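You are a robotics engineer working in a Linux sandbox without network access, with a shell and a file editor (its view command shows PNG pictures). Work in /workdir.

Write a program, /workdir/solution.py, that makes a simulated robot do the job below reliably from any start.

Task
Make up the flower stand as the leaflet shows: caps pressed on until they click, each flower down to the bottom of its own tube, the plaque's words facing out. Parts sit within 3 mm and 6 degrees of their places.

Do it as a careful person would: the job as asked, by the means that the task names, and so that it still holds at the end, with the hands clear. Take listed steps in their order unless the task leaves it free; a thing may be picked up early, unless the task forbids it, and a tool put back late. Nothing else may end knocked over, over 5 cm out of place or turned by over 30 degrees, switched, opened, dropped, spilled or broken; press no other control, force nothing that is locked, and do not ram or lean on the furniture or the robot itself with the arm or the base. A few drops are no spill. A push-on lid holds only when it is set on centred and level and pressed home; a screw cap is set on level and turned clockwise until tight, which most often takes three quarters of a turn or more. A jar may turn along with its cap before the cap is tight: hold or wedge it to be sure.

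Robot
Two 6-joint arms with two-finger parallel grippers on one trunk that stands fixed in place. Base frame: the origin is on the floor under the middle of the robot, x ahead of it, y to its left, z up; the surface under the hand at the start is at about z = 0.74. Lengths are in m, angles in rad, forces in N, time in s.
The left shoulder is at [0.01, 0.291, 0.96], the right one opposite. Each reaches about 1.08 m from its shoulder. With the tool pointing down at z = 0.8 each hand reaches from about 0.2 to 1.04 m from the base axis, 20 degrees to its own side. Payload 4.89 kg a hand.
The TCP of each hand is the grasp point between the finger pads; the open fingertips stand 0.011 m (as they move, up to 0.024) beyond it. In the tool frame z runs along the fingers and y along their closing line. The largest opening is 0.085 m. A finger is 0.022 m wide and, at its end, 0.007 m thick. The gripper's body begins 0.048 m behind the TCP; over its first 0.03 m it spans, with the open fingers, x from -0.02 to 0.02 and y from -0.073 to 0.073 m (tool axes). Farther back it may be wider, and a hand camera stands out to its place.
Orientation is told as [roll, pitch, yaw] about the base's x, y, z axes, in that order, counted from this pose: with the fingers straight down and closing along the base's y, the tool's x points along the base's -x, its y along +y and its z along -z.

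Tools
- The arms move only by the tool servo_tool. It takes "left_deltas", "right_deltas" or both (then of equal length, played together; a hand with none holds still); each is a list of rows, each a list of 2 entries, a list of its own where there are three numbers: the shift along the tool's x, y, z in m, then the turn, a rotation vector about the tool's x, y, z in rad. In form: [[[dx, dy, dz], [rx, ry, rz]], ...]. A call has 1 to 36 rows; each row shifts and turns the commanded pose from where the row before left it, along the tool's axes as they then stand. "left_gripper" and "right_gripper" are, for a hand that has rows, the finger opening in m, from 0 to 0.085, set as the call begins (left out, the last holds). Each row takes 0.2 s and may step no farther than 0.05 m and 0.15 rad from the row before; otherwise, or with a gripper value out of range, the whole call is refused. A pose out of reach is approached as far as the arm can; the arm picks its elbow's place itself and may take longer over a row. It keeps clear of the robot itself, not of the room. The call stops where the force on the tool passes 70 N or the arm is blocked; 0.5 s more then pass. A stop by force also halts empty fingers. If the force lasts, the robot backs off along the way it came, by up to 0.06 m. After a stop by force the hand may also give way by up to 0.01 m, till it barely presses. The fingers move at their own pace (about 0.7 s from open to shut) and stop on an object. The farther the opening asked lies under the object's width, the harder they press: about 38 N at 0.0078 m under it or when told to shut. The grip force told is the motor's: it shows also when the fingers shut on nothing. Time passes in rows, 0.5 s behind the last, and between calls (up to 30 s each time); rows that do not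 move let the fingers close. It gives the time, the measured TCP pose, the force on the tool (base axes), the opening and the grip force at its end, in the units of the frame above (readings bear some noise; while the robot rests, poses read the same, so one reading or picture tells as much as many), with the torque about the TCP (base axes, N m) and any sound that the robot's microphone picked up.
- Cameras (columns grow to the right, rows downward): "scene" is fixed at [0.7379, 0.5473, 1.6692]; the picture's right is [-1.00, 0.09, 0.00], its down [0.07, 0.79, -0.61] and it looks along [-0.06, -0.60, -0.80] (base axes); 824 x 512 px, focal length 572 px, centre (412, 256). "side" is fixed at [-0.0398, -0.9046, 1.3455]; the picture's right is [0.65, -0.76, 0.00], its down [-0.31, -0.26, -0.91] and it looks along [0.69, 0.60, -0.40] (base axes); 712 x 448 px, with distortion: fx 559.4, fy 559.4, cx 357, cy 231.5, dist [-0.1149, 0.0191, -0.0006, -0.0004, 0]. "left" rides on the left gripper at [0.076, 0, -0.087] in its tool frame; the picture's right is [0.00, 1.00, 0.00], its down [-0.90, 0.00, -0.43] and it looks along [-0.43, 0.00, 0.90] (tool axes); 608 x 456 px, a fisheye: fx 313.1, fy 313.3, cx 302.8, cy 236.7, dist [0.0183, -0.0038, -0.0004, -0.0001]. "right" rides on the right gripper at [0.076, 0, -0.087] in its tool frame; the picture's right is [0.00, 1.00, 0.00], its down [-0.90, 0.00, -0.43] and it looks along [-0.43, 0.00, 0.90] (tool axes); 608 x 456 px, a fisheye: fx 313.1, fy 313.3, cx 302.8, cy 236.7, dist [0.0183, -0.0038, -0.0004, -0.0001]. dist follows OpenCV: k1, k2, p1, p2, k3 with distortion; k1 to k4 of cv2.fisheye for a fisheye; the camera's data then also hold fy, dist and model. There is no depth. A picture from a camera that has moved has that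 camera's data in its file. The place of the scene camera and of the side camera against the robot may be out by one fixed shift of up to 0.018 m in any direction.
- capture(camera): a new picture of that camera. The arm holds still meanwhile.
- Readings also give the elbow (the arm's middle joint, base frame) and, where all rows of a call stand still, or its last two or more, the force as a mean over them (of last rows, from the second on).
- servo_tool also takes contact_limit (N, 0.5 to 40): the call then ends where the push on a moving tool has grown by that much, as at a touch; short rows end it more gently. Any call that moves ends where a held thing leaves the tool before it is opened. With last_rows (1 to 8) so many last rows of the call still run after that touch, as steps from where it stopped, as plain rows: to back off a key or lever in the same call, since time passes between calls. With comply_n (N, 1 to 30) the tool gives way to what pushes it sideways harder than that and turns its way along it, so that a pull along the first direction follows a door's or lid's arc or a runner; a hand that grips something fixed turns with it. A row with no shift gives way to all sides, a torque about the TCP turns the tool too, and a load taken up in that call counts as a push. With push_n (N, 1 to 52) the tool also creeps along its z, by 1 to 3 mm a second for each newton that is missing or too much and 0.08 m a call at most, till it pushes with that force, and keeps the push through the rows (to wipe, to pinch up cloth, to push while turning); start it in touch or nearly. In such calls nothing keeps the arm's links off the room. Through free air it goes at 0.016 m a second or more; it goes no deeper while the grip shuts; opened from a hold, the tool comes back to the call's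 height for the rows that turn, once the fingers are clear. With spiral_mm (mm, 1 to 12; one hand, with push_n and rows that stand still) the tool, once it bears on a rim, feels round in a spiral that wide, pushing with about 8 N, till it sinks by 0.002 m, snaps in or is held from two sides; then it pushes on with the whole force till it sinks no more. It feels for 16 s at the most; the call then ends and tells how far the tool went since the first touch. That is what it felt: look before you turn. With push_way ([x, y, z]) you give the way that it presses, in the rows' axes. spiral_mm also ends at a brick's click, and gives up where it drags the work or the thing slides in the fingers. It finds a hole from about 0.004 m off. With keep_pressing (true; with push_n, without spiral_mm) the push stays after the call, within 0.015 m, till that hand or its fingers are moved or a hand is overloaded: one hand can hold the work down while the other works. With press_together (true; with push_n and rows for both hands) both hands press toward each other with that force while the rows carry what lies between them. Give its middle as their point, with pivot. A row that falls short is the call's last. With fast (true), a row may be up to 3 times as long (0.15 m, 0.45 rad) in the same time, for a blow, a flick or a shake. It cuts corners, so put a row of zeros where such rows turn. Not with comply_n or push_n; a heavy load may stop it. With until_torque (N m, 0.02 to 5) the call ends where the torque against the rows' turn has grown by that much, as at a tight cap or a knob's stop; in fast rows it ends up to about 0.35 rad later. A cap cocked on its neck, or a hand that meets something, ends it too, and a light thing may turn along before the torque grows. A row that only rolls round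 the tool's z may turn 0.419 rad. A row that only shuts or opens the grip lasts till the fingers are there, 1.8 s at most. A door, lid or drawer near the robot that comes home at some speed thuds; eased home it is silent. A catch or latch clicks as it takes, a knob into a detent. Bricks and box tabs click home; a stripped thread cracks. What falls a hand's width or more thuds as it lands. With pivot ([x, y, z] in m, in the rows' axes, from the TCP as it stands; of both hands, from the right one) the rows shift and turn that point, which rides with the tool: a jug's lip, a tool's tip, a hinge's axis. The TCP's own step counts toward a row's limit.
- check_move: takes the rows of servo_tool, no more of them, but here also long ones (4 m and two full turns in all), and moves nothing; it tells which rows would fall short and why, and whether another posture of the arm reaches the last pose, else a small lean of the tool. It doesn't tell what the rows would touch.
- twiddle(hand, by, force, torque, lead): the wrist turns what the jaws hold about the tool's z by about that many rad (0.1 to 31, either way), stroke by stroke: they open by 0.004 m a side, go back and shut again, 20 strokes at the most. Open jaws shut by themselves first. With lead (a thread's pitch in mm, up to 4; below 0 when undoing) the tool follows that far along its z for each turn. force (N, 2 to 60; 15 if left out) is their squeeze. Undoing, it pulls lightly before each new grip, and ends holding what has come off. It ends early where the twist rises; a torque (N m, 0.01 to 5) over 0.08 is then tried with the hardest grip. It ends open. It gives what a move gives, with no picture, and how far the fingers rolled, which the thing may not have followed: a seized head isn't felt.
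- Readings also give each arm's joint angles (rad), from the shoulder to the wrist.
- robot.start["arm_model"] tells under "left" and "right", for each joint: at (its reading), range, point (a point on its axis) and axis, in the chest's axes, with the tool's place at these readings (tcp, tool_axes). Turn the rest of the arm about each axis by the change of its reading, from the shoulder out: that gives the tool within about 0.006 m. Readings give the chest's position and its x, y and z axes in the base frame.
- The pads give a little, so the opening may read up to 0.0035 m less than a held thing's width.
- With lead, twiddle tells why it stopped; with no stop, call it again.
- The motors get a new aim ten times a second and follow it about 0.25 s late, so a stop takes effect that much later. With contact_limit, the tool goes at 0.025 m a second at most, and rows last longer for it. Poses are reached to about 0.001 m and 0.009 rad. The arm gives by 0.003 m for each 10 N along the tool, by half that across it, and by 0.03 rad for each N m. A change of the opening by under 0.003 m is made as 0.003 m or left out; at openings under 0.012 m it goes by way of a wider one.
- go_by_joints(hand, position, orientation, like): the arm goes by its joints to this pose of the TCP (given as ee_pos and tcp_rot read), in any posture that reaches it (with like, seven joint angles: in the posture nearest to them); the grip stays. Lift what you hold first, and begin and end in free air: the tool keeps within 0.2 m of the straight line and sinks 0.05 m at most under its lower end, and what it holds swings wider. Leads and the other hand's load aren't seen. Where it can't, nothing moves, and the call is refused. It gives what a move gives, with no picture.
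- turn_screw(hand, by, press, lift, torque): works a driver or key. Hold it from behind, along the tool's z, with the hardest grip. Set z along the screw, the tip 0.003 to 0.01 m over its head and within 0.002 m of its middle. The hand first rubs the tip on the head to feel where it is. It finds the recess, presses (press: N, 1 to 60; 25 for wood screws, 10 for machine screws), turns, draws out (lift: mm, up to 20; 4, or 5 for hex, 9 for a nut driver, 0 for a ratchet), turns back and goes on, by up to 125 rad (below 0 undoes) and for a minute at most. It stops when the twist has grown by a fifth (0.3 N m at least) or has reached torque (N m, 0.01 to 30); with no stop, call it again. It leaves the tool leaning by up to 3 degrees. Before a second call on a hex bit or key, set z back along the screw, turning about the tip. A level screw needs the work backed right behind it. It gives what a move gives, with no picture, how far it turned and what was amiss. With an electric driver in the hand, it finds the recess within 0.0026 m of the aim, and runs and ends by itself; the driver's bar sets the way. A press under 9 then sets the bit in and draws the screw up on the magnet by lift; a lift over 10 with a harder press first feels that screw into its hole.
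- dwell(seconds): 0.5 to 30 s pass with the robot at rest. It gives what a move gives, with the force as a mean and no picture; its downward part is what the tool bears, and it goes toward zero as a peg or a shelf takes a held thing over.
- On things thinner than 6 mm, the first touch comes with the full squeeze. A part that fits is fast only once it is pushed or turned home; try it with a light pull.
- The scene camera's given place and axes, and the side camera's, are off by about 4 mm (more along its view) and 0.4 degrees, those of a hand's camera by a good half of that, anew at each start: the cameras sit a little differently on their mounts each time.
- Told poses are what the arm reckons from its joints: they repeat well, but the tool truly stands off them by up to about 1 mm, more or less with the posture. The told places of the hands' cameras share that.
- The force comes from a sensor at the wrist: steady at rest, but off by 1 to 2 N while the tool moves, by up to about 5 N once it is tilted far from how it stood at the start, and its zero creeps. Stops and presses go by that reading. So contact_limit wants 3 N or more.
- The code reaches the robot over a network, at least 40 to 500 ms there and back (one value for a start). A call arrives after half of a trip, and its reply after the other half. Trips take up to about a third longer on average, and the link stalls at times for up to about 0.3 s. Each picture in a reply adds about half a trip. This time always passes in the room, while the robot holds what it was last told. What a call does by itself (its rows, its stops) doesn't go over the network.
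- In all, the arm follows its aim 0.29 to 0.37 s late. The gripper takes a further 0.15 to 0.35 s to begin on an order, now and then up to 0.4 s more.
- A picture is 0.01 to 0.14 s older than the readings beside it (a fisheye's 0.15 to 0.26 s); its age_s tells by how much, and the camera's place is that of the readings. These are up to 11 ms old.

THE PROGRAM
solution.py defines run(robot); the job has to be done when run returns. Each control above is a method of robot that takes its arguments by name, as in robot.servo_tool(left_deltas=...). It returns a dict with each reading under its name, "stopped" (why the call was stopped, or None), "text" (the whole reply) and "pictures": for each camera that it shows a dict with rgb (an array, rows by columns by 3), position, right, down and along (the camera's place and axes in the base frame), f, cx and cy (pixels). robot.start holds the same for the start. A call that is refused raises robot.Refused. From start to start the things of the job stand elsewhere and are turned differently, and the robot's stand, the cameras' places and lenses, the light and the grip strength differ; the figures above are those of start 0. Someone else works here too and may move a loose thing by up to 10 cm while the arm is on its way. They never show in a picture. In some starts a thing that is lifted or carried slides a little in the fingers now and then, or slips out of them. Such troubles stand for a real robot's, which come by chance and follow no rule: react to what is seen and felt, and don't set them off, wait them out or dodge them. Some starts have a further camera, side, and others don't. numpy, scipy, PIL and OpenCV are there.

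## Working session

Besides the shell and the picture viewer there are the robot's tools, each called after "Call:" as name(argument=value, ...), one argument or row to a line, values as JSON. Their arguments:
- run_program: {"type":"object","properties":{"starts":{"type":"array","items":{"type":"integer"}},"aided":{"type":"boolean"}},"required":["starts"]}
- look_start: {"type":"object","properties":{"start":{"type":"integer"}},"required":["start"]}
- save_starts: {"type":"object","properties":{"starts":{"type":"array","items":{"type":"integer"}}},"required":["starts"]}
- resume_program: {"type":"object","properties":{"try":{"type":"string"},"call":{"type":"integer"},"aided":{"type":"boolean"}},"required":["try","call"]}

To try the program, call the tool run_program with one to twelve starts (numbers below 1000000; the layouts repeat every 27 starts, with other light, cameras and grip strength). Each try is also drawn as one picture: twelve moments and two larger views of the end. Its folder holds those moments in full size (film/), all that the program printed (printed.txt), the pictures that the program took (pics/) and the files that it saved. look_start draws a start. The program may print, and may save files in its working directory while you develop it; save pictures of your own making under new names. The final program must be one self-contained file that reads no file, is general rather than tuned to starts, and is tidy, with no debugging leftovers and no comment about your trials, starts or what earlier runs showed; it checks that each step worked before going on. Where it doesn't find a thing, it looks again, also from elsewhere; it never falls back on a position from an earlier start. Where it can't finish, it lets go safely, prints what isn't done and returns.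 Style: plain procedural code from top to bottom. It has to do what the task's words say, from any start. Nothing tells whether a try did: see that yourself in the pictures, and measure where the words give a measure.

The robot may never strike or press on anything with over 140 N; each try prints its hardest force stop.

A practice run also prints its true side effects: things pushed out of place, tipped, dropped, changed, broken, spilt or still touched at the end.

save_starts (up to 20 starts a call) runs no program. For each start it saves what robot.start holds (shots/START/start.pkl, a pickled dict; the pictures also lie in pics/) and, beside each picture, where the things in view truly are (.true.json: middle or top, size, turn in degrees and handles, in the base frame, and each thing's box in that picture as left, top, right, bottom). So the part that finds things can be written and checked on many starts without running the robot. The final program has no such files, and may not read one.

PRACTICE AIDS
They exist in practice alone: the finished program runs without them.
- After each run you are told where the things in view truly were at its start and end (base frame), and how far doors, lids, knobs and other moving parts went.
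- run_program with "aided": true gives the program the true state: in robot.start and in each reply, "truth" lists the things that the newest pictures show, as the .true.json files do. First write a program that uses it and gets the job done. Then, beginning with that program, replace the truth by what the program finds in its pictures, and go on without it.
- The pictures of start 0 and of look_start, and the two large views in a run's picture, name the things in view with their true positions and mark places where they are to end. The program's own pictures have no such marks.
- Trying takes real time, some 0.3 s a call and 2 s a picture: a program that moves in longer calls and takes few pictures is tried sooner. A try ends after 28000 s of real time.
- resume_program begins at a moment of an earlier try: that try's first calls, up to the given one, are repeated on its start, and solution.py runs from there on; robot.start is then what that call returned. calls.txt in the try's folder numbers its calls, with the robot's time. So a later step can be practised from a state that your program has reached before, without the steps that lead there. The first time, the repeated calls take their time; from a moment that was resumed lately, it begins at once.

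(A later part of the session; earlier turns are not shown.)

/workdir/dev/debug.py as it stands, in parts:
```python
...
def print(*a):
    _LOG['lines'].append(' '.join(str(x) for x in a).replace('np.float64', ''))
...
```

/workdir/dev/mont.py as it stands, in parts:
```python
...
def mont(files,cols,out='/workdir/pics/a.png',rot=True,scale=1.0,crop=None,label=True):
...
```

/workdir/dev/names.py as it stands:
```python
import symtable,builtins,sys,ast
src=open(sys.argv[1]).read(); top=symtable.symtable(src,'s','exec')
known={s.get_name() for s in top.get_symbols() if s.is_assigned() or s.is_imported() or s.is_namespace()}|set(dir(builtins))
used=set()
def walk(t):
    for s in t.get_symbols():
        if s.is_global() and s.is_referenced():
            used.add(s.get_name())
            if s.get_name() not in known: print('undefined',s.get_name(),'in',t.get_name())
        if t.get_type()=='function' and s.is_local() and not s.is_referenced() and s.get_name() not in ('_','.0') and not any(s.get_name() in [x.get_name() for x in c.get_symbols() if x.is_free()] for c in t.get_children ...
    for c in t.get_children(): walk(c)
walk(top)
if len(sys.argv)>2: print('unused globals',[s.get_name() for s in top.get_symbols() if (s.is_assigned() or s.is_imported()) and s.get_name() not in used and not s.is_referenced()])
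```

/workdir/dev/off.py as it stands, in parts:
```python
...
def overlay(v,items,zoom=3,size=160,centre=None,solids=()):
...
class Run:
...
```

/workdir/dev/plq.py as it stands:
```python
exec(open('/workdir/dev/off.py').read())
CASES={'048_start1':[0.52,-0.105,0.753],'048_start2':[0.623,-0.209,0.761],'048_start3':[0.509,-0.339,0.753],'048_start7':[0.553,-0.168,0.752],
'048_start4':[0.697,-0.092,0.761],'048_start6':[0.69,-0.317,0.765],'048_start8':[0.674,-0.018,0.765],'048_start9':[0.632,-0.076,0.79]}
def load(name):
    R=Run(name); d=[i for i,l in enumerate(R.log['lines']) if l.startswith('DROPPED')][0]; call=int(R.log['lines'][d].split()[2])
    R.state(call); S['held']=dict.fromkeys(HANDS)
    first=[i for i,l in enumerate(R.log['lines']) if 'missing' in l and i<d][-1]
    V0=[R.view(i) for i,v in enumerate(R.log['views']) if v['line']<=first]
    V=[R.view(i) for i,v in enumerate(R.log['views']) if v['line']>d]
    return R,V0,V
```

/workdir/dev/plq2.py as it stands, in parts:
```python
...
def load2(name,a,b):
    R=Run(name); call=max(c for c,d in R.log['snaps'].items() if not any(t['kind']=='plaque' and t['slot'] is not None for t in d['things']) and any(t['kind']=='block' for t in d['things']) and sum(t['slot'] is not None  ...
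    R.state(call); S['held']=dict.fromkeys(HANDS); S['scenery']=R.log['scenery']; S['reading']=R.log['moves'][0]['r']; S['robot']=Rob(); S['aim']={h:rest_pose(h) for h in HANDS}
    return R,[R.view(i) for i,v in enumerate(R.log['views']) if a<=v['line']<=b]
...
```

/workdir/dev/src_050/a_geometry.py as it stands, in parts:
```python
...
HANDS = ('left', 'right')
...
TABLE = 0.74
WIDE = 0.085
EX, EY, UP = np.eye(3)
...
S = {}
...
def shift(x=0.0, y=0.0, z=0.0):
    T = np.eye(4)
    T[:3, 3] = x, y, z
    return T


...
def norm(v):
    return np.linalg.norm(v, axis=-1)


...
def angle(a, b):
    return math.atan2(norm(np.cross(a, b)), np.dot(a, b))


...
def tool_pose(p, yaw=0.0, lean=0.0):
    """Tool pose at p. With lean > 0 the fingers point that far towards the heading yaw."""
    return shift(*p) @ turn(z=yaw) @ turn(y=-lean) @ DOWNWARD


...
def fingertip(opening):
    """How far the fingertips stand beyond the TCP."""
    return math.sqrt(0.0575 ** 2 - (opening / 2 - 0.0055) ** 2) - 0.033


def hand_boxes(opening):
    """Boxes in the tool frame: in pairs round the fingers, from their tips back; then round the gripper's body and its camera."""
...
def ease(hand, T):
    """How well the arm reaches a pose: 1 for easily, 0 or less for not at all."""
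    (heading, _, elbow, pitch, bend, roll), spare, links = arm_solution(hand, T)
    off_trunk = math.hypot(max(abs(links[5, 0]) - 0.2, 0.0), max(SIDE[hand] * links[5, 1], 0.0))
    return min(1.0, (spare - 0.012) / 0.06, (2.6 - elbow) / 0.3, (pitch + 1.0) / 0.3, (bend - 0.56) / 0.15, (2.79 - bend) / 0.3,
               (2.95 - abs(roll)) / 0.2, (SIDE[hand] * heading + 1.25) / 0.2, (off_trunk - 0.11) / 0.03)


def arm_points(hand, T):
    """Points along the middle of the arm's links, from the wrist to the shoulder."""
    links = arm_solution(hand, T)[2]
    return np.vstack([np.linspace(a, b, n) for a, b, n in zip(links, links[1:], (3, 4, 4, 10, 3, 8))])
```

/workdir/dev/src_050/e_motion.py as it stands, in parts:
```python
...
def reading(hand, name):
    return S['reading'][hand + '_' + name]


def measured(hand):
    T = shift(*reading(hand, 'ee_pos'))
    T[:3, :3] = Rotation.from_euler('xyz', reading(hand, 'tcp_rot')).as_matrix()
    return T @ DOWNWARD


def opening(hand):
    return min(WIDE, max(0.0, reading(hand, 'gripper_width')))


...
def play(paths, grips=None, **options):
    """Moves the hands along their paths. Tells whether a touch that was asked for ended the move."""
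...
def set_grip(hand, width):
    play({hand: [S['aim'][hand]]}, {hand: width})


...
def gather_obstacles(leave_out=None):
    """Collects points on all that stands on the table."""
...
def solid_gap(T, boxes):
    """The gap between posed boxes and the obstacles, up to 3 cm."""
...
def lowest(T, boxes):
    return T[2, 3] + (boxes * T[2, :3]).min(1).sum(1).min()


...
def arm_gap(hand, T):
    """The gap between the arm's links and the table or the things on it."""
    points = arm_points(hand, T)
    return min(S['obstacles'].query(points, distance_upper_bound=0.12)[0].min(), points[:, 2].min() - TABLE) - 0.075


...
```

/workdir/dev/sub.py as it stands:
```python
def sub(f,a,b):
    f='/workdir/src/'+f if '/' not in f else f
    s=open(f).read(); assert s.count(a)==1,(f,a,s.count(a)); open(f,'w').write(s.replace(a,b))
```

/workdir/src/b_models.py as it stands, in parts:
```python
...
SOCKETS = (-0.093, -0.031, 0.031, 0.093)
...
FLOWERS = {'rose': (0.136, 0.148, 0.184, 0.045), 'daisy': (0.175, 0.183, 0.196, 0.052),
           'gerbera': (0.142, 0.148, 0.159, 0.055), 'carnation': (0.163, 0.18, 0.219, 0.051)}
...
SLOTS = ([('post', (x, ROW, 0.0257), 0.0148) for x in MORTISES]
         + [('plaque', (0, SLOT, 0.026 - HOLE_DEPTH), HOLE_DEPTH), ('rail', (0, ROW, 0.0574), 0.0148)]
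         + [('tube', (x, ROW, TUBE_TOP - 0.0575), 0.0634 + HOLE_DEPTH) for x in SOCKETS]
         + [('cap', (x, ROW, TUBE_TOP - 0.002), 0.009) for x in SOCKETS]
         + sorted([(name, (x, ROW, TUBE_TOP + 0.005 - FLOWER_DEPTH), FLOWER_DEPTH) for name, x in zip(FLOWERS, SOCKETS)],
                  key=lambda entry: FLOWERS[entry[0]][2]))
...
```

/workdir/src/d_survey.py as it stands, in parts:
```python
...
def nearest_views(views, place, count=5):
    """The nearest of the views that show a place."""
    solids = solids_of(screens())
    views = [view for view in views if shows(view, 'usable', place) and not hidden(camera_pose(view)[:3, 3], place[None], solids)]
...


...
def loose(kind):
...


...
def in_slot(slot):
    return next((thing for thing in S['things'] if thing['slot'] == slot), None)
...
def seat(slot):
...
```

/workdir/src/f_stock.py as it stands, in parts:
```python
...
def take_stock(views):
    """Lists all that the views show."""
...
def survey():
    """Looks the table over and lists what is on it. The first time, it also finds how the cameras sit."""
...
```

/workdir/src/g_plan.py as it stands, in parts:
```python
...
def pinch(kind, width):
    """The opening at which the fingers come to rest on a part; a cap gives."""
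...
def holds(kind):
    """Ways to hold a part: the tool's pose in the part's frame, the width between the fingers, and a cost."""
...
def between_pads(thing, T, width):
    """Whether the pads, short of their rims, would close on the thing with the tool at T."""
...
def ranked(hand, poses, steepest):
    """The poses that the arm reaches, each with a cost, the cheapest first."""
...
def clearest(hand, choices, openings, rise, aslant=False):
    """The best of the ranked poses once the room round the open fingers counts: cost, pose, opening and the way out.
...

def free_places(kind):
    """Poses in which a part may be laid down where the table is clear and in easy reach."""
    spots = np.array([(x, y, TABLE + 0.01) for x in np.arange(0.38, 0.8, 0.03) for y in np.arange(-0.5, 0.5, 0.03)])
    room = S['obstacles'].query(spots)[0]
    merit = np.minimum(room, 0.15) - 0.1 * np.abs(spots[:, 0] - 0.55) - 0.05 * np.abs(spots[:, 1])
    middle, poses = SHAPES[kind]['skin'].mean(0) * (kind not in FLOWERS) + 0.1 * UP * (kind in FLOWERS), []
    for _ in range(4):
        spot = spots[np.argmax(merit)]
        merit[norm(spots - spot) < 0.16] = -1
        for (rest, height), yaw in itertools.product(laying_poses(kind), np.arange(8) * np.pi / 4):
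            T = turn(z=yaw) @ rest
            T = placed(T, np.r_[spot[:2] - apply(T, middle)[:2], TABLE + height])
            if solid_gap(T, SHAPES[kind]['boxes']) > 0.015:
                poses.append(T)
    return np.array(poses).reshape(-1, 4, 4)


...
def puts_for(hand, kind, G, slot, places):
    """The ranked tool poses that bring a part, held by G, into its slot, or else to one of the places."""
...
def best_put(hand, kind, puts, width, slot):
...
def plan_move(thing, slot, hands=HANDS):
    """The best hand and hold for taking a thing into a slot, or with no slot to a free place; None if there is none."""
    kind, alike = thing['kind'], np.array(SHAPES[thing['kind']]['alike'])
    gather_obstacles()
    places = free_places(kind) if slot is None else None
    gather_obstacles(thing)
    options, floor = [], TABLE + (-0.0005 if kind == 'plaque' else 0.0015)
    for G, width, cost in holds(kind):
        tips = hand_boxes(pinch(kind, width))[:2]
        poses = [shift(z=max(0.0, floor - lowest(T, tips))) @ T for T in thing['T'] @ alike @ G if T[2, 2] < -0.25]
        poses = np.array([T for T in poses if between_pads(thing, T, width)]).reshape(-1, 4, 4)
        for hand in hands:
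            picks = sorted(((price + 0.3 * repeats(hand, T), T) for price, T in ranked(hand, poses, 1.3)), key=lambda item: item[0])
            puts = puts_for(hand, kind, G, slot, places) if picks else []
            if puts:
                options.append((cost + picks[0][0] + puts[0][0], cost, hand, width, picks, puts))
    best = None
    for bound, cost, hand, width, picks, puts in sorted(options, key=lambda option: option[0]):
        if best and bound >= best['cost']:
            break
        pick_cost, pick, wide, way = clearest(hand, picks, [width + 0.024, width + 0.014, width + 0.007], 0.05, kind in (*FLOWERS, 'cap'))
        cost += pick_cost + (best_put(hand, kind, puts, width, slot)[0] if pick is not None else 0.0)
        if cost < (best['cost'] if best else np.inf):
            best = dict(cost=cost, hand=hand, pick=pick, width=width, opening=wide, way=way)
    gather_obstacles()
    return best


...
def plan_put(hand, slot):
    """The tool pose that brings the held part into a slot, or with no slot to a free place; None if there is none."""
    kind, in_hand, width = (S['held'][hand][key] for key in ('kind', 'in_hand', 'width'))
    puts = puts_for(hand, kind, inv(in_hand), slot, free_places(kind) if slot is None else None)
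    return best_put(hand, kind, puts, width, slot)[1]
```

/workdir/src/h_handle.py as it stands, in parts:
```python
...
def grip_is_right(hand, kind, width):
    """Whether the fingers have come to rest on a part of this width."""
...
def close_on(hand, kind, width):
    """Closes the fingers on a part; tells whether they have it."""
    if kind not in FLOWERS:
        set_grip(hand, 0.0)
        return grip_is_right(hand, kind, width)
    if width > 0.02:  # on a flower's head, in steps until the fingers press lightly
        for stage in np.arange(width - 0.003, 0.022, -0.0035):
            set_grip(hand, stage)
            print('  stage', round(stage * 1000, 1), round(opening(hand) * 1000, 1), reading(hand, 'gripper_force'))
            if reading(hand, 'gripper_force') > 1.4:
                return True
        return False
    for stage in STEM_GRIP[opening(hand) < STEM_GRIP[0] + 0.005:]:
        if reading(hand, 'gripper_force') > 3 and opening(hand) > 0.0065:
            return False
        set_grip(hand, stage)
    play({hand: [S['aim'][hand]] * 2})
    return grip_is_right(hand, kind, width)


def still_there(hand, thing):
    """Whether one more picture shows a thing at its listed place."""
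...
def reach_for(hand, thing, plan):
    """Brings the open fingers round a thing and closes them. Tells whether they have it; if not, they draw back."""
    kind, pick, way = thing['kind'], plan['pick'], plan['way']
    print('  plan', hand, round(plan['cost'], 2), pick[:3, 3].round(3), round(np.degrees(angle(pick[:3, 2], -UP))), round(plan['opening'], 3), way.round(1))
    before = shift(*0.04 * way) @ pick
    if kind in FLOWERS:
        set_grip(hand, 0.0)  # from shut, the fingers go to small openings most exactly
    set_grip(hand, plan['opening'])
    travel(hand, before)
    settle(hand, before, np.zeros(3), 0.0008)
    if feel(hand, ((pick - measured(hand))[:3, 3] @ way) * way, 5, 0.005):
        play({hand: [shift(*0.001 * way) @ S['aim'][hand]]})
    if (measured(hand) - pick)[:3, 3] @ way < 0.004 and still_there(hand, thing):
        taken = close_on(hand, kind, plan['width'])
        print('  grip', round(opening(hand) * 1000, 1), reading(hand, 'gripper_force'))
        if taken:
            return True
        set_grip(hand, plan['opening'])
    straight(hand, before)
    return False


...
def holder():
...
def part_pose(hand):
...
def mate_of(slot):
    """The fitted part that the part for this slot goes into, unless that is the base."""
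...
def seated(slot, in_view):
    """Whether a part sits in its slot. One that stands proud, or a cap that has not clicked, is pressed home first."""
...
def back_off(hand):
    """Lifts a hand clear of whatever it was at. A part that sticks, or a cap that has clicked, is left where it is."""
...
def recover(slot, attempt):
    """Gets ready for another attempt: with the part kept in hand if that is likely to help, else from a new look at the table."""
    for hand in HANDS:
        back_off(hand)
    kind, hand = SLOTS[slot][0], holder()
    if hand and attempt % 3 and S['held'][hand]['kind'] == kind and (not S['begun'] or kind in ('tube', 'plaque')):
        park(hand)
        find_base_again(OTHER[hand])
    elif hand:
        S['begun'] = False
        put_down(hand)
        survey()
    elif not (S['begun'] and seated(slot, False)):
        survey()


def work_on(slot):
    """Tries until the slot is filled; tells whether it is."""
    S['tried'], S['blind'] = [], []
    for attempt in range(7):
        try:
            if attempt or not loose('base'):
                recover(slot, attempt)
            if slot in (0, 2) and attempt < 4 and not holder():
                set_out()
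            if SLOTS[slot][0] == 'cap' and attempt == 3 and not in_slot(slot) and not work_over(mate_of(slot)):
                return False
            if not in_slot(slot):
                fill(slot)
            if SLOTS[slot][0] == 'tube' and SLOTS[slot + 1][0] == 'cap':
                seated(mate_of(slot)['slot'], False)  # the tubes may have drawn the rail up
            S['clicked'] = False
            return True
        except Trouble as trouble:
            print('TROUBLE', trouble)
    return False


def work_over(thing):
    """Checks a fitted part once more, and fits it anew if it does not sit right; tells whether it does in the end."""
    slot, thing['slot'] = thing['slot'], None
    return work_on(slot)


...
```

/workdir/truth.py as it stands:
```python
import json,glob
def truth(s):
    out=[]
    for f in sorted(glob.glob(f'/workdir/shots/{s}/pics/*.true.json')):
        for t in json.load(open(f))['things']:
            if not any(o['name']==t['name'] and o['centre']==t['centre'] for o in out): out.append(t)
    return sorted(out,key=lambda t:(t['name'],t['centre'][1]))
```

View /workdir/runs/052_start13/film.png

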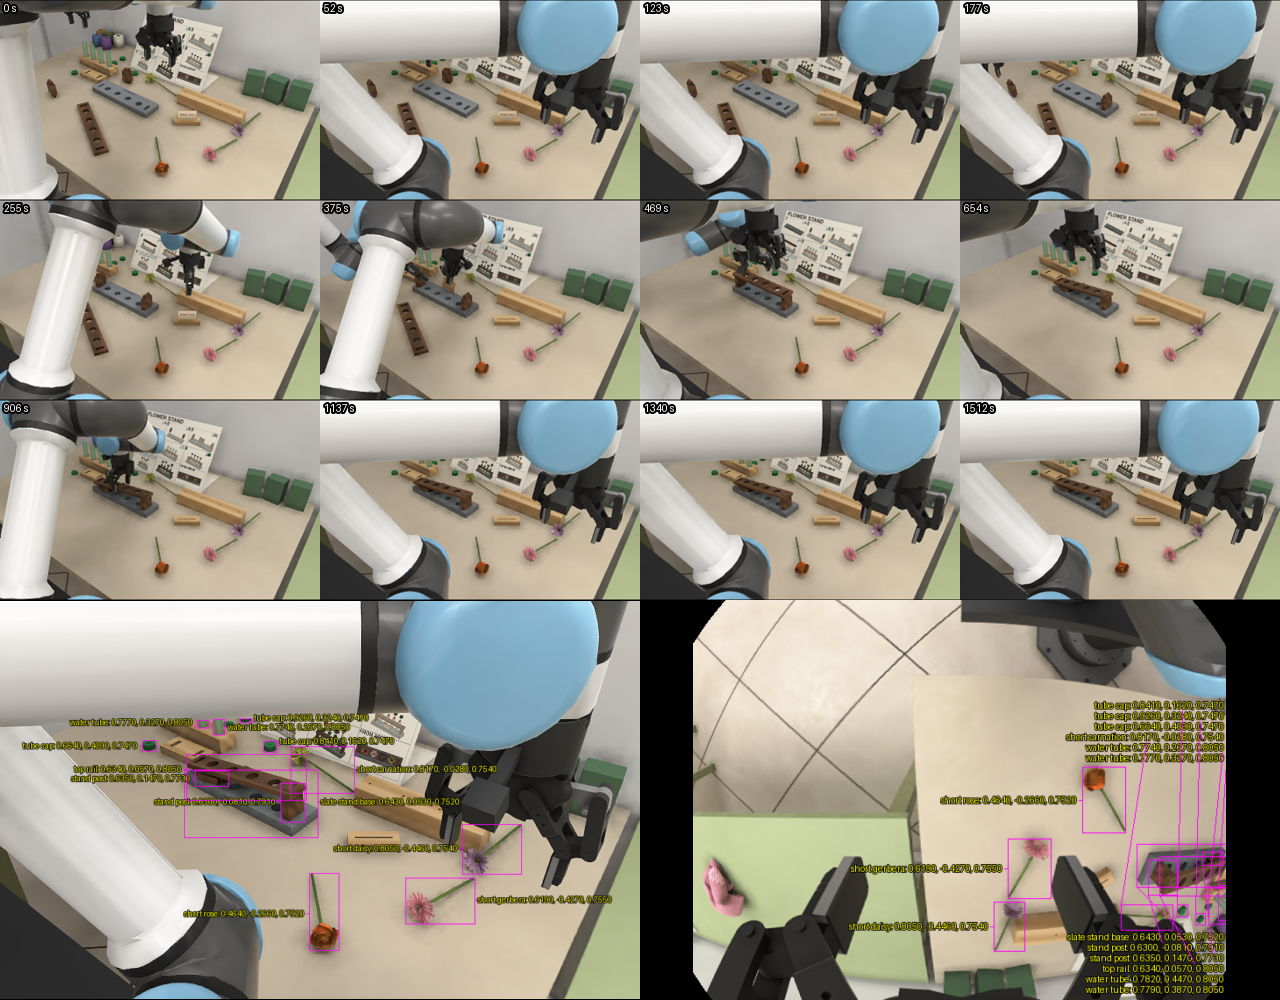

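```bash
cd /workdir; cat > /tmp/m1.py <<'E'
exec(open('/workdir/dev/off.py').read())
print([(w,round(fingertip(w)*1000,1)) for w in (0.085,0.08,0.075,0.07,0.052,0.0)])
import re
for run in sorted(glob.glob('/workdir/runs/05[12]_*')):
    R=Run(run.split('/')[-1]); L=R.log['lines']
    for i,l in enumerate(L):
        if l.startswith('  plan') and ' 0.085 ' in l and 'plaque' in L[i-1]:
            ms=[m for m in R.log['moves'] if i+1<=m['line']<=i+3]
            h=l.split()[1]
            k=next((k for k,m in enumerate(ms) if m['opts'].get(h+'_gripper')==0.0),None)
            if k is None: continue
            out=[]
            for m in ms[k-1:k+1]:
                S['reading']=m['r']; M=measured(h); out.append('z%.1f aim%.1f F%s w%.1f'%(M[2,3]*1e3,m['aim'][h][2,3]*1e3,reading(h,'force'),opening(h)*1e3))
            print(run[-11:],i,h[0],'tilt',l.split(']')[1].split()[0],' -> '.join(out),'|',L[i+2][:40],'|',L[i+3][:50])
E
python /tmp/m1.py; grep -n "def fingertip" -A8 src/a_geometry.py; grep -n "def hand_boxes" -A22 src/a_geometry.py
```

```text
[(0.085, 11.0), (0.08, 13.0), (0.075, 14.8), (0.07, 16.4), (0.052, 20.7), (0.0, 24.2)]
/051_start7 7 r tilt 19 z764.8 aim765.8 F[-0.5, -0.1, 0.3] w84.8 -> z764.9 aim765.8 F[-0.4, 0.6, 3.1] w69.9 |   grip 69.9 31.5 |   measure 0.94 [ 0.6  0.3 -0.5] [-6.   0.7 -0.9]
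/052_start1 49 r tilt 1 z755.9 aim756.0 F[0.0, 0.5, 0.2] w85.0 -> z766.4 aim756.0 F[0.0, 5.1, 25.2] w0.0 |   grip 0.0 21.9 |   look plaque [(0.44)] [ 2.5 17. ]
/052_start1 53 r tilt 2 z756.0 aim756.4 F[0.2, -0.1, -0.3] w85.0 -> z766.4 aim756.4 F[-0.5, 4.1, 24.5] w0.0 |   grip 0.0 22.0 |   look plaque [(0.53)] [2.  6.7]
/052_start1 57 r tilt 2 z757.5 aim756.6 F[0.3, 0.3, 0.4] w85.0 -> z766.9 aim756.6 F[-0.2, 0.2, 2.2] w0.0 | TROUBLE stopped in row 1 (right hand): t | TROUBLE stopped in row 2 (right hand): the held th
/052_start1 68 r tilt 1 z755.5 aim756.5 F[0.5, 0.0, -0.1] w84.8 -> z756.7 aim756.5 F[-0.1, 0.4, 3.2] w70.0 |   grip 70.0 31.1 |   short 3.2 3 [0.7, -0.2, -0.5]
/052_start1 106 r tilt 2 z778.5 aim778.9 F[0.6, 0.8, 0.4] w84.8 -> z780.8 aim778.9 F[-0.6, 1.8, 5.2] w70.0 |   grip 70.0 31.0 |   measure 0.67 [ 0.3 -0.1  1.2] [-85.3   0.7  -4.1
052_start12 62 r tilt 1 z756.1 aim756.7 F[0.1, 0.0, 1.0] w85.0 -> z766.3 aim756.7 F[-0.1, 2.7, 24.6] w0.0 |   grip 0.0 16.3 |   look plaque [(0.42)] [ 1.  11.7]
052_start12 66 r tilt 1 z756.5 aim756.7 F[0.3, 0.2, 1.4] w85.0 -> z766.5 aim756.7 F[-0.1, 3.3, 24.3] w0.0 |   grip 0.0 20.5 |   look plaque [(0.92)] [ 3.7 16.2]
052_start12 70 r tilt 0 z756.0 aim757.9 F[0.4, 0.0, 1.3] w85.0 -> z756.7 aim757.9 F[0.1, -0.2, 4.7] w70.1 |   grip 70.1 31.0 | TROUBLE stopped in row 10 (right hand): the held t
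052_start12 81 r tilt 1 z756.3 aim756.4 F[0.1, 0.7, 1.2] w84.7 -> z756.9 aim756.4 F[0.2, 0.3, 1.1] w70.1 |   grip 70.1 30.5 |   measure 0.68 [0.1 0.8 0.6] [18.5  1.1 -0.4]
052_start12 97 l tilt 1 z756.7 aim756.5 F[0.0, -0.6, 0.9] w85.0 -> z766.4 aim756.5 F[-0.1, -0.2, 22.8] w3.1 |   grip 3.1 4.9 |   look plaque [(0.92)] [1.2 8.8]
052_start12 101 l tilt 1 z757.3 aim756.9 F[0.0, -0.6, 1.0] w85.0 -> z766.6 aim756.9 F[-0.4, -0.6, 3.2] w0.0 | TROUBLE stopped in row 1 (left hand): th | TROUBLE stopped in row 2 (left hand): the held thi
052_start12 112 l tilt 2 z756.3 aim757.2 F[-0.2, -0.4, 0.9] w85.0 -> z756.8 aim757.2 F[-0.1, -0.2, 0.5] w70.1 |   grip 70.1 30.7 |   measure 0.94 [ 0.3 -0.7  0.1] [26.2  1.   2.9]
052_start12 127 l tilt 1 z755.8 aim755.9 F[0.0, -0.6, 1.0] w85.0 -> z756.3 aim755.9 F[0.9, -0.8, 3.6] w70.1 |   grip 70.1 31.1 |   measure 0.8 [ 0.3 -2.1  1.6] [-9.3 -0.5  0.4]
052_start16 63 r tilt 35 z771.2 aim770.8 F[-0.3, -0.8, -0.6] w85.0 -> z773.1 aim770.8 F[-0.7, -3.1, 4.9] w69.9 |   grip 69.9 28.7 |   measure 0.62 [-0.2  1.   1. ] [54.1  0.8 -0.5]
/052_start8 74 r tilt 29 z764.4 aim765.3 F[-0.3, 0.0, 0.7] w85.0 -> z764.7 aim765.3 F[-0.5, 0.1, 0.7] w69.9 |   grip 69.9 36.7 |   measure 0.94 [0.6 0.5 0. ] [64.8  2.6 -3.7]
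140:def fingertip(opening):
141-    """How far the fingertips stand beyond the TCP."""
142-    return math.sqrt(0.0575 ** 2 - (opening / 2 - 0.0055) ** 2) - 0.033
143-
144-
145-def hand_boxes(opening):
146-    """Boxes in the tool frame: in pairs round the fingers, from their tips back; then round the gripper's body and its camera."""
147-    h, t = opening / 2, fingertip(opening)
148-    finger = np.array([[(-0.011, h, t - 0.012), (0.011, h + 0.009, t)],
145:def hand_boxes(opening):
146-    """Boxes in the tool frame: in pairs round the fingers, from their tips back; then round the gripper's body and its camera."""
147-    h, t = opening / 2, fingertip(opening)
148-    finger = np.array([[(-0.011, h, t - 0.012), (0.011, h + 0.009, t)],
149-                       [(-0.011, h, t - 0.038), (0.011, h + 0.016, t - 0.012)],
150-                       [(-0.0135, h + 0.002, t - 0.05), (0.0135, h + 0.031, t - 0.036)],
151-                       [(-0.0145, h / 2, t - 0.072), (0.0145, h / 2 + 0.048, t - 0.048)],
152-                       [(-0.0195, h / 2, t - 0.072), (0.0195, h + 0.02, t - 0.048)]])
153-    body = np.array([[(-0.02, -0.07, -0.11), (0.02, 0.07, -0.05)],
154-                     [(-0.038, -0.04, -0.16), (0.038, 0.04, -0.075)],
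155-                     [(0.04, -0.025, -0.13), (0.108, 0.025, -0.072)]])
156-    return np.vstack([*np.stack([finger, np.sort(finger * (1, -1, 1), axis=1)], 1), body])
157-
158-
159-def arm_solution(hand, T):
160-    """Joint angles, spare reach and the corners of the arm's links at a tool pose."""
161-    side, z = SIDE[hand], T[:3, 2]
162-    root = np.array([0.06, 0.42 * side, 0.96])
163-    w = T[:3, 3] - 0.242 * z - root
164-    heading = math.atan2(w[1], w[0]) + side * math.asin(0.134 / max(math.hypot(w[0], w[1]), 0.14))
165-    u = np.array([math.cos(heading), math.sin(heading), 0.0])
166-    n = np.array([-u[1], u[0], 0.0])
167-    a = unit([-z[2] * n[1], z[2] * n[0], z[0] * n[1] - z[1] * n[0]])
```

```bash
cd /workdir; cat /tmp/p9.py; cat dev/plq2.py; time python /tmp/p9.py start3
```

```text
exec(open('/workdir/dev/plq2.py').read())
exec(open('/workdir/dev/plq.py').read().split('\n',1)[1])
import sys
def show(name,V,c):
    t=time.time(); take_stock(V)
    if not loose('plaque'): print(name,'NOT FOUND'); return
    th=loose('plaque')[0]; P=th['T']; dt=time.time()-t; gather_obstacles(); p=plan_move(th,2) or plan_move(th,None)
    print(name,(P[:3,3]*1000).round(),'n',P[:3,1].round(2),'z',P[:3,2].round(2),round(dt,1),p and (p['width'],round(p['cost'],2)))
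if sys.argv[1]=='a':
  for name in CASES:
    R,V0,V=load(name); S['reading']=R.log['moves'][0]['r']; S['scenery']=R.log['scenery']; S['robot']=Rob(); S['aim']={h:rest_pose(h) for h in HANDS}; show(name,V,None)
else:
  for name in sorted(glob.glob('/workdir/runs/052_'+sys.argv[1])):
    name=name.split('/')[-1]; L=pickle.load(open('/workdir/runs/'+name+'/log.pkl','rb'))['lines']
    k=[i for i,l in enumerate(L) if 'fallen' in l]
    if not k: print(name,'none'); continue
    a=max(i for i,l in enumerate(L[:k[0]]) if 'base found' in l)
    R,V=load2(name+'/',a-2,a); show(name,V[-12:],None)
exec(open('/workdir/dev/off.py').read())
class Rob:
    Refused=Exception
    def check_move(s,**k): return dict(text='')
def load2(name,a,b):
    R=Run(name); call=max(c for c,d in R.log['snaps'].items() if not any(t['kind']=='plaque' and t['slot'] is not None for t in d['things']) and any(t['kind']=='block' for t in d['things']) and sum(t['slot'] is not None for t in d['things'])==2)
    R.state(call); S['held']=dict.fromkeys(HANDS); S['scenery']=R.log['scenery']; S['reading']=R.log['moves'][0]['r']; S['robot']=Rob(); S['aim']={h:rest_pose(h) for h in HANDS}
    return R,[R.view(i) for i,v in enumerate(R.log['views']) if a<=v['line']<=b]
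NEW={'052_start3':([0.581,-0.342,0.753],41,41),'052_start4':([0.729,0.016,0.778],43,43),'052_start6':([0.643,-0.172,0.79],43,43)}
  base found 0.97
  block 0.67
  in holder 0.39
  seed words 0.9
  fallen 0.9
  missing []
052_start3 [ 584. -342.  753.] n [-0.48  0.09 -0.88] z [ 0.86 -0.14 -0.48] 13.2 None
real	0m16.134s
user	0m16.707s
sys	0m0.271s
```

```bash
cd /workdir; cat > /tmp/p10.py <<'E'
exec(open('/workdir/dev/plq2.py').read())
R,V=load2('052_start3/',39,41); V=V[-12:]
take_stock(V); th=loose('plaque')[0]; print(th['T'].round(3)); print(loose('block')[0]['T'].round(3))
gather_obstacles(th)
floor=TABLE-0.0005
for G,width,cost in holds('plaque'):
    tips=hand_boxes(pinch('plaque',width))[:2]
    T=th['T']@G
    if T[2,2]<-0.25:
        T=shift(z=max(0.0,floor-lowest(T,tips)))@T
        print(width,round(cost,2),between_pads(th,T,width),[round(ease(h,T),2) for h in HANDS],[round(1000*solid_gap(T,hand_boxes(min(WIDE,width+d))),1) for d in (.024,.014,.007)],round(np.degrees(angle(T[:3,2],-UP))))
near=nearest_views(V,th['T'][:3,3],4)
mont([overlay(v,[('plaque',th['T']),('block',loose('block')[0]['T'])],3,170) for v in near],2)
P=S['obstacles'].data; k=norm(P-th['T'][:3,3])<0.07; 
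print(len(P[k]), np.unique((P[k][:,2]*1000).round()))
E
python /tmp/p10.py
```

```text
  base found 0.97
  block 0.67
  in holder 0.39
  seed words 0.9
  fallen 0.9
  missing []
[[-0.17 -0.47  0.86  0.58]
 [-0.99  0.09 -0.14 -0.34]
 [-0.01 -0.88 -0.48  0.75]
 [ 0.    0.    0.    1.  ]]
[[-0.17  0.99  0.    0.55]
 [-0.99 -0.17 -0.   -0.34]
 [-0.   -0.    1.    0.77]
 [ 0.    0.    0.    1.  ]]
0.07 1.11 True [-1.77, np.float64(-0.78)] [np.float64(-11.4), np.float64(-11.4), np.float64(-11.4)] 29
0.07 1.11 True [-1.77, 1.0] [np.float64(4.5), np.float64(4.1), np.float64(1.5)] 29
0.07 0.89 True [-1.74, np.float64(-0.78)] [np.float64(-14.3), np.float64(-14.3), np.float64(-14.3)] 29
0.07 0.89 True [-1.74, 1.0] [np.float64(0.0), np.float64(-0.4), np.float64(-2.5)] 29
0.07 0.88 True [-1.9, np.float64(-0.78)] [np.float64(-15.5), np.float64(-15.5), np.float64(-15.5)] 29
0.07 0.88 True [-1.9, 1.0] [np.float64(7.3), np.float64(7.0), np.float64(5.6)] 29
0.07 0.65 True [-1.87, np.float64(-0.78)] [np.float64(-18.3), np.float64(-18.3), np.float64(-18.3)] 29
0.07 0.65 True [-1.87, 1.0] [np.float64(5.2), np.float64(4.9), np.float64(3.4)] 29
0.07 1.11 True [-2.03, np.float64(-0.79)] [np.float64(-19.9), np.float64(-19.9), np.float64(-19.9)] 29
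0.07 1.11 True [-2.03, 1.0] [np.float64(17.6), np.float64(17.4), np.float64(16.2)] 29
0.07 0.89 True [-2.0, np.float64(-0.79)] [np.float64(-19.6), np.float64(-19.6), np.float64(-19.6)] 29
0.07 0.89 True [-2.0, 1.0] [np.float64(15.4), np.float64(15.2), np.float64(14.0)] 29
0.052 2.23 False [-1.75, 1.0] [np.float64(4.5), np.float64(4.5), np.float64(4.5)] 29
0.052 2.23 False [-1.75, 1.0] [np.float64(4.5), np.float64(4.5), np.float64(4.5)] 29
0.052 2.01 False [-1.72, 1.0] [np.float64(6.2), np.float64(6.2), np.float64(6.2)] 29
0.052 2.01 False [-1.72, 1.0] [np.float64(6.2), np.float64(6.2), np.float64(6.2)] 29
0.052 1.88 False [-1.94, 1.0] [np.float64(6.7), np.float64(6.7), np.float64(6.7)] 29
0.052 1.88 False [-1.94, 1.0] [np.float64(6.7), np.float64(6.7), np.float64(6.7)] 29
0.052 1.65 False [-1.91, 1.0] [np.float64(8.6), np.float64(8.6), np.float64(8.6)] 29
0.052 1.65 False [-1.91, 1.0] [np.float64(8.6), np.float64(8.6), np.float64(8.6)] 29
0.052 2.23 False [-2.13, 1.0] [np.float64(9.6), np.float64(9.6), np.float64(9.6)] 29
0.052 2.23 False [-2.13, 1.0] [np.float64(9.6), np.float64(9.6), np.float64(9.6)] 29
0.052 2.01 False [-2.11, 1.0] [np.float64(11.5), np.float64(11.5), np.float64(11.5)] 29
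0.052 2.01 False [-2.11, 1.0] [np.float64(11.5), np.float64(11.5), np.float64(11.5)] 29
566 [739. 743. 747. 751. 755. 759.]
```

View /workdir/pics/a.png

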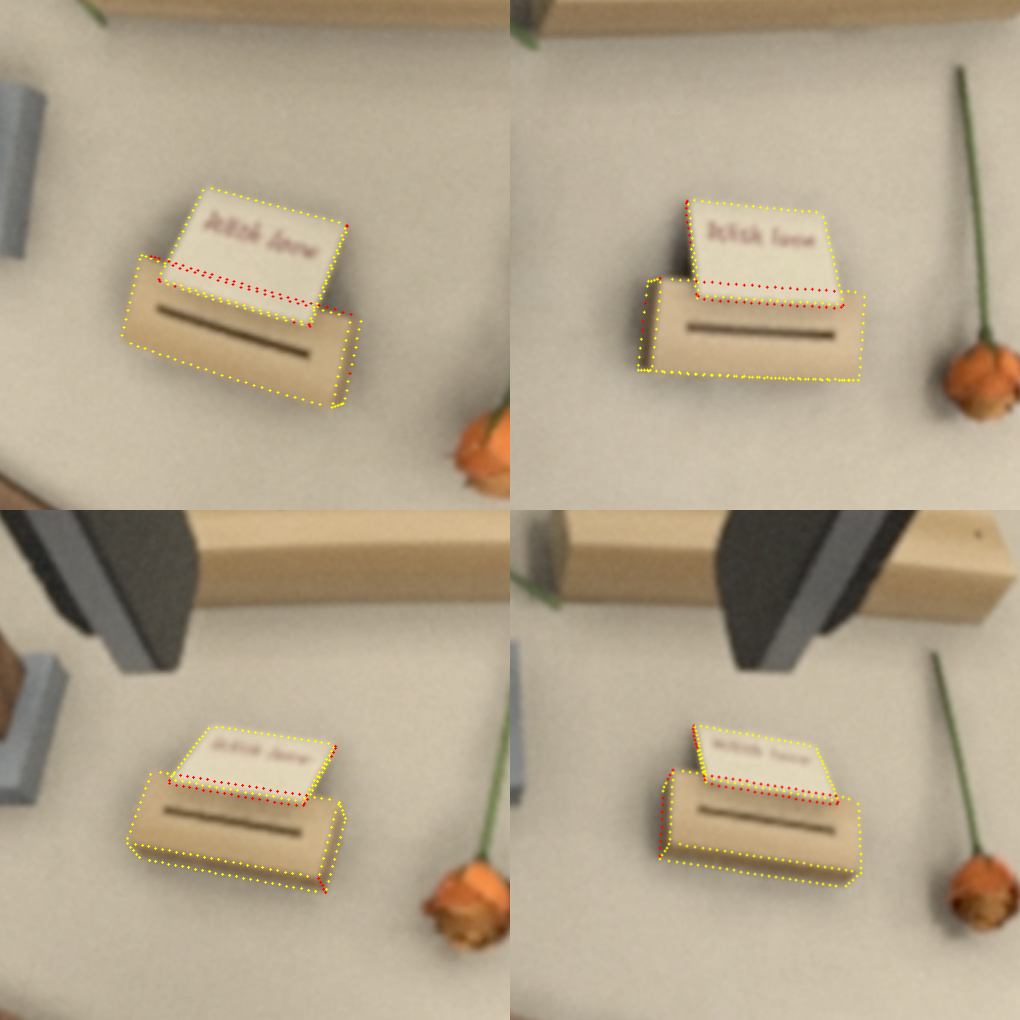

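```bash
cd /workdir; cat > /tmp/p10.py <<'E'
exec(open('/workdir/dev/plq2.py').read())
R,V=load2('052_start3/',39,41); V=V[-12:]
take_stock(V); th=loose('plaque')[0]
gather_obstacles(); places=free_places('plaque'); print(len(places))
gather_obstacles(th)
floor=TABLE-0.0005
for G,width,cost in holds('plaque'):
    tips=hand_boxes(pinch('plaque',width))[:2]
    T=th['T']@G
    if T[2,2]<-0.25 and width>0.06 and ease('right',T)>0:
        T=shift(z=max(0.0,floor-lowest(T,tips)))@T
        puts=puts_for('right','plaque',G,None,places)
        print(width,round(cost,2),arm_gap('right',T),len(puts),best_put('right','plaque',puts,width,None)[0],clearest('right',ranked('right',T[None],1.3),[0.094],0.05)[0])
        P=arm_points('right',T); d,i=S['obstacles'].query(P); print(P[d.argmin()],S['obstacles'].data[i[d.argmin()]])
print(loose('leaflet')[0]['T'])
E
python /tmp/p10.py; grep -n "def arm_points" -A14 src/a_geometry.py
```

```text
  base found 0.97
  block 0.67
  in holder 0.39
  seed words 0.9
  fallen 0.9
  missing []
64
0.07 1.11 0.03952740977713996 0 inf 0.4877283030441262
[ 0.65 -0.36  0.9 ] [ 0.7  -0.35  0.8 ]
0.07 0.89 0.03671182374605056 0 inf inf
[ 0.65 -0.35  0.9 ] [ 0.7  -0.35  0.8 ]
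0.07 0.88 0.030585178305616564 0 inf 0.3489273267962405
[ 0.66 -0.36  0.9 ] [ 0.7  -0.35  0.8 ]
0.07 0.65 0.02752430859184936 0 inf 0.45103160688406585
[ 0.66 -0.36  0.89] [ 0.7  -0.35  0.8 ]
0.07 1.11 0.02258022400981527 0 inf 0.2556981864267873
[ 0.67 -0.36  0.89] [ 0.7  -0.36  0.8 ]
0.07 0.89 0.023082782543276434 0 inf 0.25570204164408816
[ 0.67 -0.36  0.89] [ 0.7  -0.36  0.8 ]
[[ 0.01  0.87  0.5   0.91]
 [-1.    0.01  0.01 -0.08]
 [ 0.   -0.5   0.87  0.88]
 [ 0.    0.    0.    1.  ]]
188:def arm_points(hand, T):
189-    """Points along the middle of the arm's links, from the wrist to the shoulder."""
190-    links = arm_solution(hand, T)[2]
191-    return np.vstack([np.linspace(a, b, n) for a, b, n in zip(links, links[1:], (3, 4, 4, 10, 3, 8))])
```

```bash
cd /workdir; cat > /tmp/p10.py <<'E'
exec(open('/workdir/dev/plq2.py').read())
R,V=load2('052_start3/',39,41); V=V[-12:]
take_stock(V); th=loose('plaque')[0]
gather_obstacles(); places=free_places('plaque'); print(np.unique(places[:,:3,3].round(2),axis=0))
for G,width,cost in holds('plaque'):
    T=th['T']@G
    if T[2,2]<-0.25 and width>0.06 and ease('right',T)>0:
        P=places@G; print((P[:,2,2]<-0.5).sum(), max(ease('right',T) for T in P if T[2,2]<-0.5))
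E
python /tmp/p10.py; sed -n 159,190p src/a_geometry.py
```

```text
  base found 0.97
  block 0.67
  in holder 0.39
  seed words 0.9
  fallen 0.9
  missing []
[[0.38 0.46 0.74]
 [0.44 0.22 0.74]
 [0.53 0.4  0.74]
 [0.68 0.49 0.74]]
32 -0.5180704898020495
32 -0.5656511128298592
32 -0.6960624051641463
32 -0.7421814479777287
32 -0.5180704898020495
32 -0.5656511128298592
def arm_solution(hand, T):
    """Joint angles, spare reach and the corners of the arm's links at a tool pose."""
    side, z = SIDE[hand], T[:3, 2]
    root = np.array([0.06, 0.42 * side, 0.96])
    w = T[:3, 3] - 0.242 * z - root
    heading = math.atan2(w[1], w[0]) + side * math.asin(0.134 / max(math.hypot(w[0], w[1]), 0.14))
    u = np.array([math.cos(heading), math.sin(heading), 0.0])
    n = np.array([-u[1], u[0], 0.0])
    a = unit([-z[2] * n[1], z[2] * n[0], z[0] * n[1] - z[1] * n[0]])
    wrist = w - 0.1 * a
    r, h = wrist @ u, wrist[2]
    elbow = math.acos(min(1.0, max(-1.0, (r * r + h * h - 0.425 ** 2 - 0.392 ** 2) / (2 * 0.425 * 0.392))))
    shoulder = math.atan2(r, h) - math.atan2(0.392 * math.sin(elbow), 0.425 + 0.392 * math.cos(elbow))
    pitch = shoulder + elbow + math.atan2(a[2], a @ u)
    bend = math.acos(min(1.0, max(-1.0, side * (z @ n))))
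    roll = math.atan2(a @ T[:3, 1], -a @ T[:3, 0])
    middle = 0.425 * (math.sin(shoulder) * u + math.cos(shoulder) * UP)
    links = root + np.array([w + 0.09 * z, w, wrist, r * u + h * UP, middle, middle - 0.134 * side * n, -0.134 * side * n])
    return np.array([heading, shoulder, elbow, pitch, bend, roll]), 0.817 - math.hypot(r, h), links


def ease(hand, T):
    """How well the arm reaches a pose: 1 for easily, 0 or less for not at all."""
    (heading, _, elbow, pitch, bend, roll), spare, links = arm_solution(hand, T)
    off_trunk = math.hypot(max(abs(links[5, 0]) - 0.2, 0.0), max(SIDE[hand] * links[5, 1], 0.0))
    return min(1.0, (spare - 0.012) / 0.06, (2.6 - elbow) / 0.3, (pitch + 1.0) / 0.3, (bend - 0.56) / 0.15, (2.79 - bend) / 0.3,
               (2.95 - abs(roll)) / 0.2, (SIDE[hand] * heading + 1.25) / 0.2, (off_trunk - 0.11) / 0.03)


def arm_points(hand, T):
    """Points along the middle of the arm's links, from the wrist to the shoulder."""
    links = arm_solution(hand, T)[2]
```

```bash
cd /workdir; cp -r src dev/src_053; cat > /tmp/e.py <<'E'
exec(open('/workdir/dev/sub.py').read())
sub('g_plan.py','''def free_places(kind):
    """Poses in which a part may be laid down where the table is clear and in easy reach."""
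    spots = np.array([(x, y, TABLE + 0.01) for x in np.arange(0.38, 0.8, 0.03) for y in np.arange(-0.5, 0.5, 0.03)])
''','''def free_places(hand, kind):
    """Poses in which a part may be laid down where the table is clear and in the hand's easy reach."""
    spots = np.array([(x, y, TABLE + 0.01) for x in np.arange(0.38, 0.8, 0.03) for y in np.arange(-0.5, 0.5, 0.03)
                      if ease(hand, tool_pose((x, y, TABLE + 0.02))) > 0.8])
''')
sub('g_plan.py','''    places = free_places(kind) if slot is None else None
''','''    places = {hand: free_places(hand, kind) if slot is None else None for hand in hands}
''')
sub('g_plan.py','puts = puts_for(hand, kind, G, slot, places) if picks','puts = puts_for(hand, kind, G, slot, places[hand]) if picks')
sub('g_plan.py','slot, free_places(kind) if slot is None','slot, free_places(hand, kind) if slot is None')
sub('h_handle.py','''    if kind not in FLOWERS:
        set_grip(hand, 0.0)
        return grip_is_right(hand, kind, width)
''','''    if kind not in FLOWERS:
        set_grip(hand, width - 0.008 if kind == 'plaque' and width > 0.05 else 0.0)
        return grip_is_right(hand, kind, width)
''')
sub('h_handle.py','''    if (measured(hand) - pick)[:3, 3] @ way < 0.004 and still_there(hand, thing):
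''','''    if (measured(hand) - pick)[:3, 3] @ way < 0.004 and still_there(hand, thing):
        if lowest(pick, hand_boxes(plan['width'])[:2]) < TABLE and kind == 'plaque':
            play({hand: [shift(z=-0.002) @ S['aim'][hand]]})  # the fingertips bear on the table, so they do not ride up its thin edges
''')
sub('h_handle.py','''    for hand in HANDS:
        back_off(hand)
    kind, hand = SLOTS[slot][0], holder()
''','''    near = S['begun'] or loose('base') and any(S['held'][hand] and norm((part_pose(hand) - seat(slot))[:2, 3]) < 0.03 for hand in HANDS)
    for hand in HANDS:
        back_off(hand)
    kind, hand = SLOTS[slot][0], holder()
''')
sub('h_handle.py','''    elif not (S['begun'] and seated(slot, False)):
        survey()
''','''    elif not (near and seated(slot, False)):
        survey()
''')
sub('h_handle.py','''            if SLOTS[slot][0] == 'cap' and attempt == 3 and not in_slot(slot) and not work_over(mate_of(slot)):
                return False
''','''            if attempt == 3 and not in_slot(slot) and not check_under(slot):
                return False
''')
sub('h_handle.py','''def work_over(thing):
    """Checks a fitted part once more, and fits it anew if it does not sit right; tells whether it does in the end."""
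    slot, thing['slot'] = thing['slot'], None
    return work_on(slot)
''','''def check_under(slot):
    """Checks once more what the part for this slot goes into or onto, and sets it right; tells whether the work can go on."""
    kind = SLOTS[slot][0]
    if kind == 'tube':
        seated(mate_of(slot)['slot'], False)
    for other in {'rail': [0, 1], 'cap': [slot - len(SOCKETS)]}.get(kind, []):
        in_slot(other)['slot'] = None
        if not work_on(other):
            return False
    return True
''')
E
python /tmp/e.py; sh dev/build.sh; python /tmp/p9.py start3; python - <<'E'
exec(open('/workdir/dev/off.py').read())
for y in np.arange(0.5,-0.51,-0.1): print(round(y,1),[round(ease('right',tool_pose((x,y,0.76))),1) for x in np.arange(0.38,0.8,0.06)])
E
```

```text
  base found 0.97
  block 0.67
  in holder 0.39
  seed words 0.9
  fallen 0.9
  missing []
052_start3 [ 584. -342.  753.] n [-0.48  0.09 -0.88] z [ 0.86 -0.14 -0.48] 14.6 (0.07, np.float64(1.23))
0.5 [-3.7, -3.7, -3.7, -3.7, -3.0, -3.3, -3.9, -4.5]
0.4 [-3.3, -3.5, -3.5, -2.8, -2.1, -1.9, -2.5, -3.2]
0.3 [-1.7, -1.9, -2.1, -1.8, -1.1, -0.6, -1.3, -2.0]
0.2 [-0.1, -0.4, -0.5, -0.5, -0.1, 0.5, -0.1, -0.9]
0.1 [1.0, 1.0, 0.9, 0.9, 1.0, 1.0, 1.0, 0.2]
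0.0 [1.0, 1.0, 1.0, 1.0, 1.0, 1.0, 1.0, 1.0]
-0.1 [np.float64(1.0), 1.0, 1.0, 1.0, 1.0, 1.0, 1.0, 1.0]
-0.2 [np.float64(0.4), np.float64(0.9), 1.0, 1.0, 1.0, 1.0, 1.0, 1.0]
-0.3 [np.float64(-0.0), np.float64(0.5), 1.0, 1.0, 1.0, 1.0, 1.0, 1.0]
-0.4 [np.float64(-0.2), np.float64(0.3), np.float64(0.9), 1.0, 1.0, 1.0, 1.0, 1.0]
-0.5 [np.float64(-0.1), np.float64(0.4), np.float64(0.9), 1.0, 1.0, 1.0, 1.0, 1.0]
```

```bash
cd /workdir; sed -i 's/TABLE + 0.02))) > 0.8\])/TABLE + 0.02))) > 0.3])/' src/g_plan.py; sh dev/build.sh; python dev/names.py solution.py x; cat dev/build.sh
```

```text
unused pitch in box_points
unused y in hole_edges
unused z in hole_edges
unused facing in hole_edges
unused solids in fit
unused model in fit
unused by_colour in fit
unused solids in nearest_views
unused kind in loose
unused thing in drop_from_list
unused leave_out in gather_obstacles
unused points in arms_gap
unused radius in arms_gap
unused x in sweep_table
unused y in sweep_table
unused lean in sweep_table
unused T in facing_front
unused spin in find_fallen_plaque
unused yaw in views_of_base
unused highest in pinches
unused rise in clearest
unused hand in free_places
unused kind in best_put
unused floor in plan_move
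unused tips in plan_move
unused sideways in inspect
unused others in inspect
unused rough in inspect
unused spare in make_room
unused slot in best_plan
unused plan in best_plan
unused leave_out in standing
unused part in views_on_base
unused poses in press_on
unused goal in lying_at
unused globals ['flower_shape', 'TUBE_TOP', '_glob']
# sh dev/build.sh [final | RUN CALL]
cd /workdir; cat src/*.py > solution.py
[ "$1" = final ] || cat dev/debug.py >> solution.py
[ -n "$2" ] && echo "_RESUME = ('$1', $2)" >> solution.py
python dev/names.py solution.py; python -c "import solution" ; rm -rf __pycache__
```

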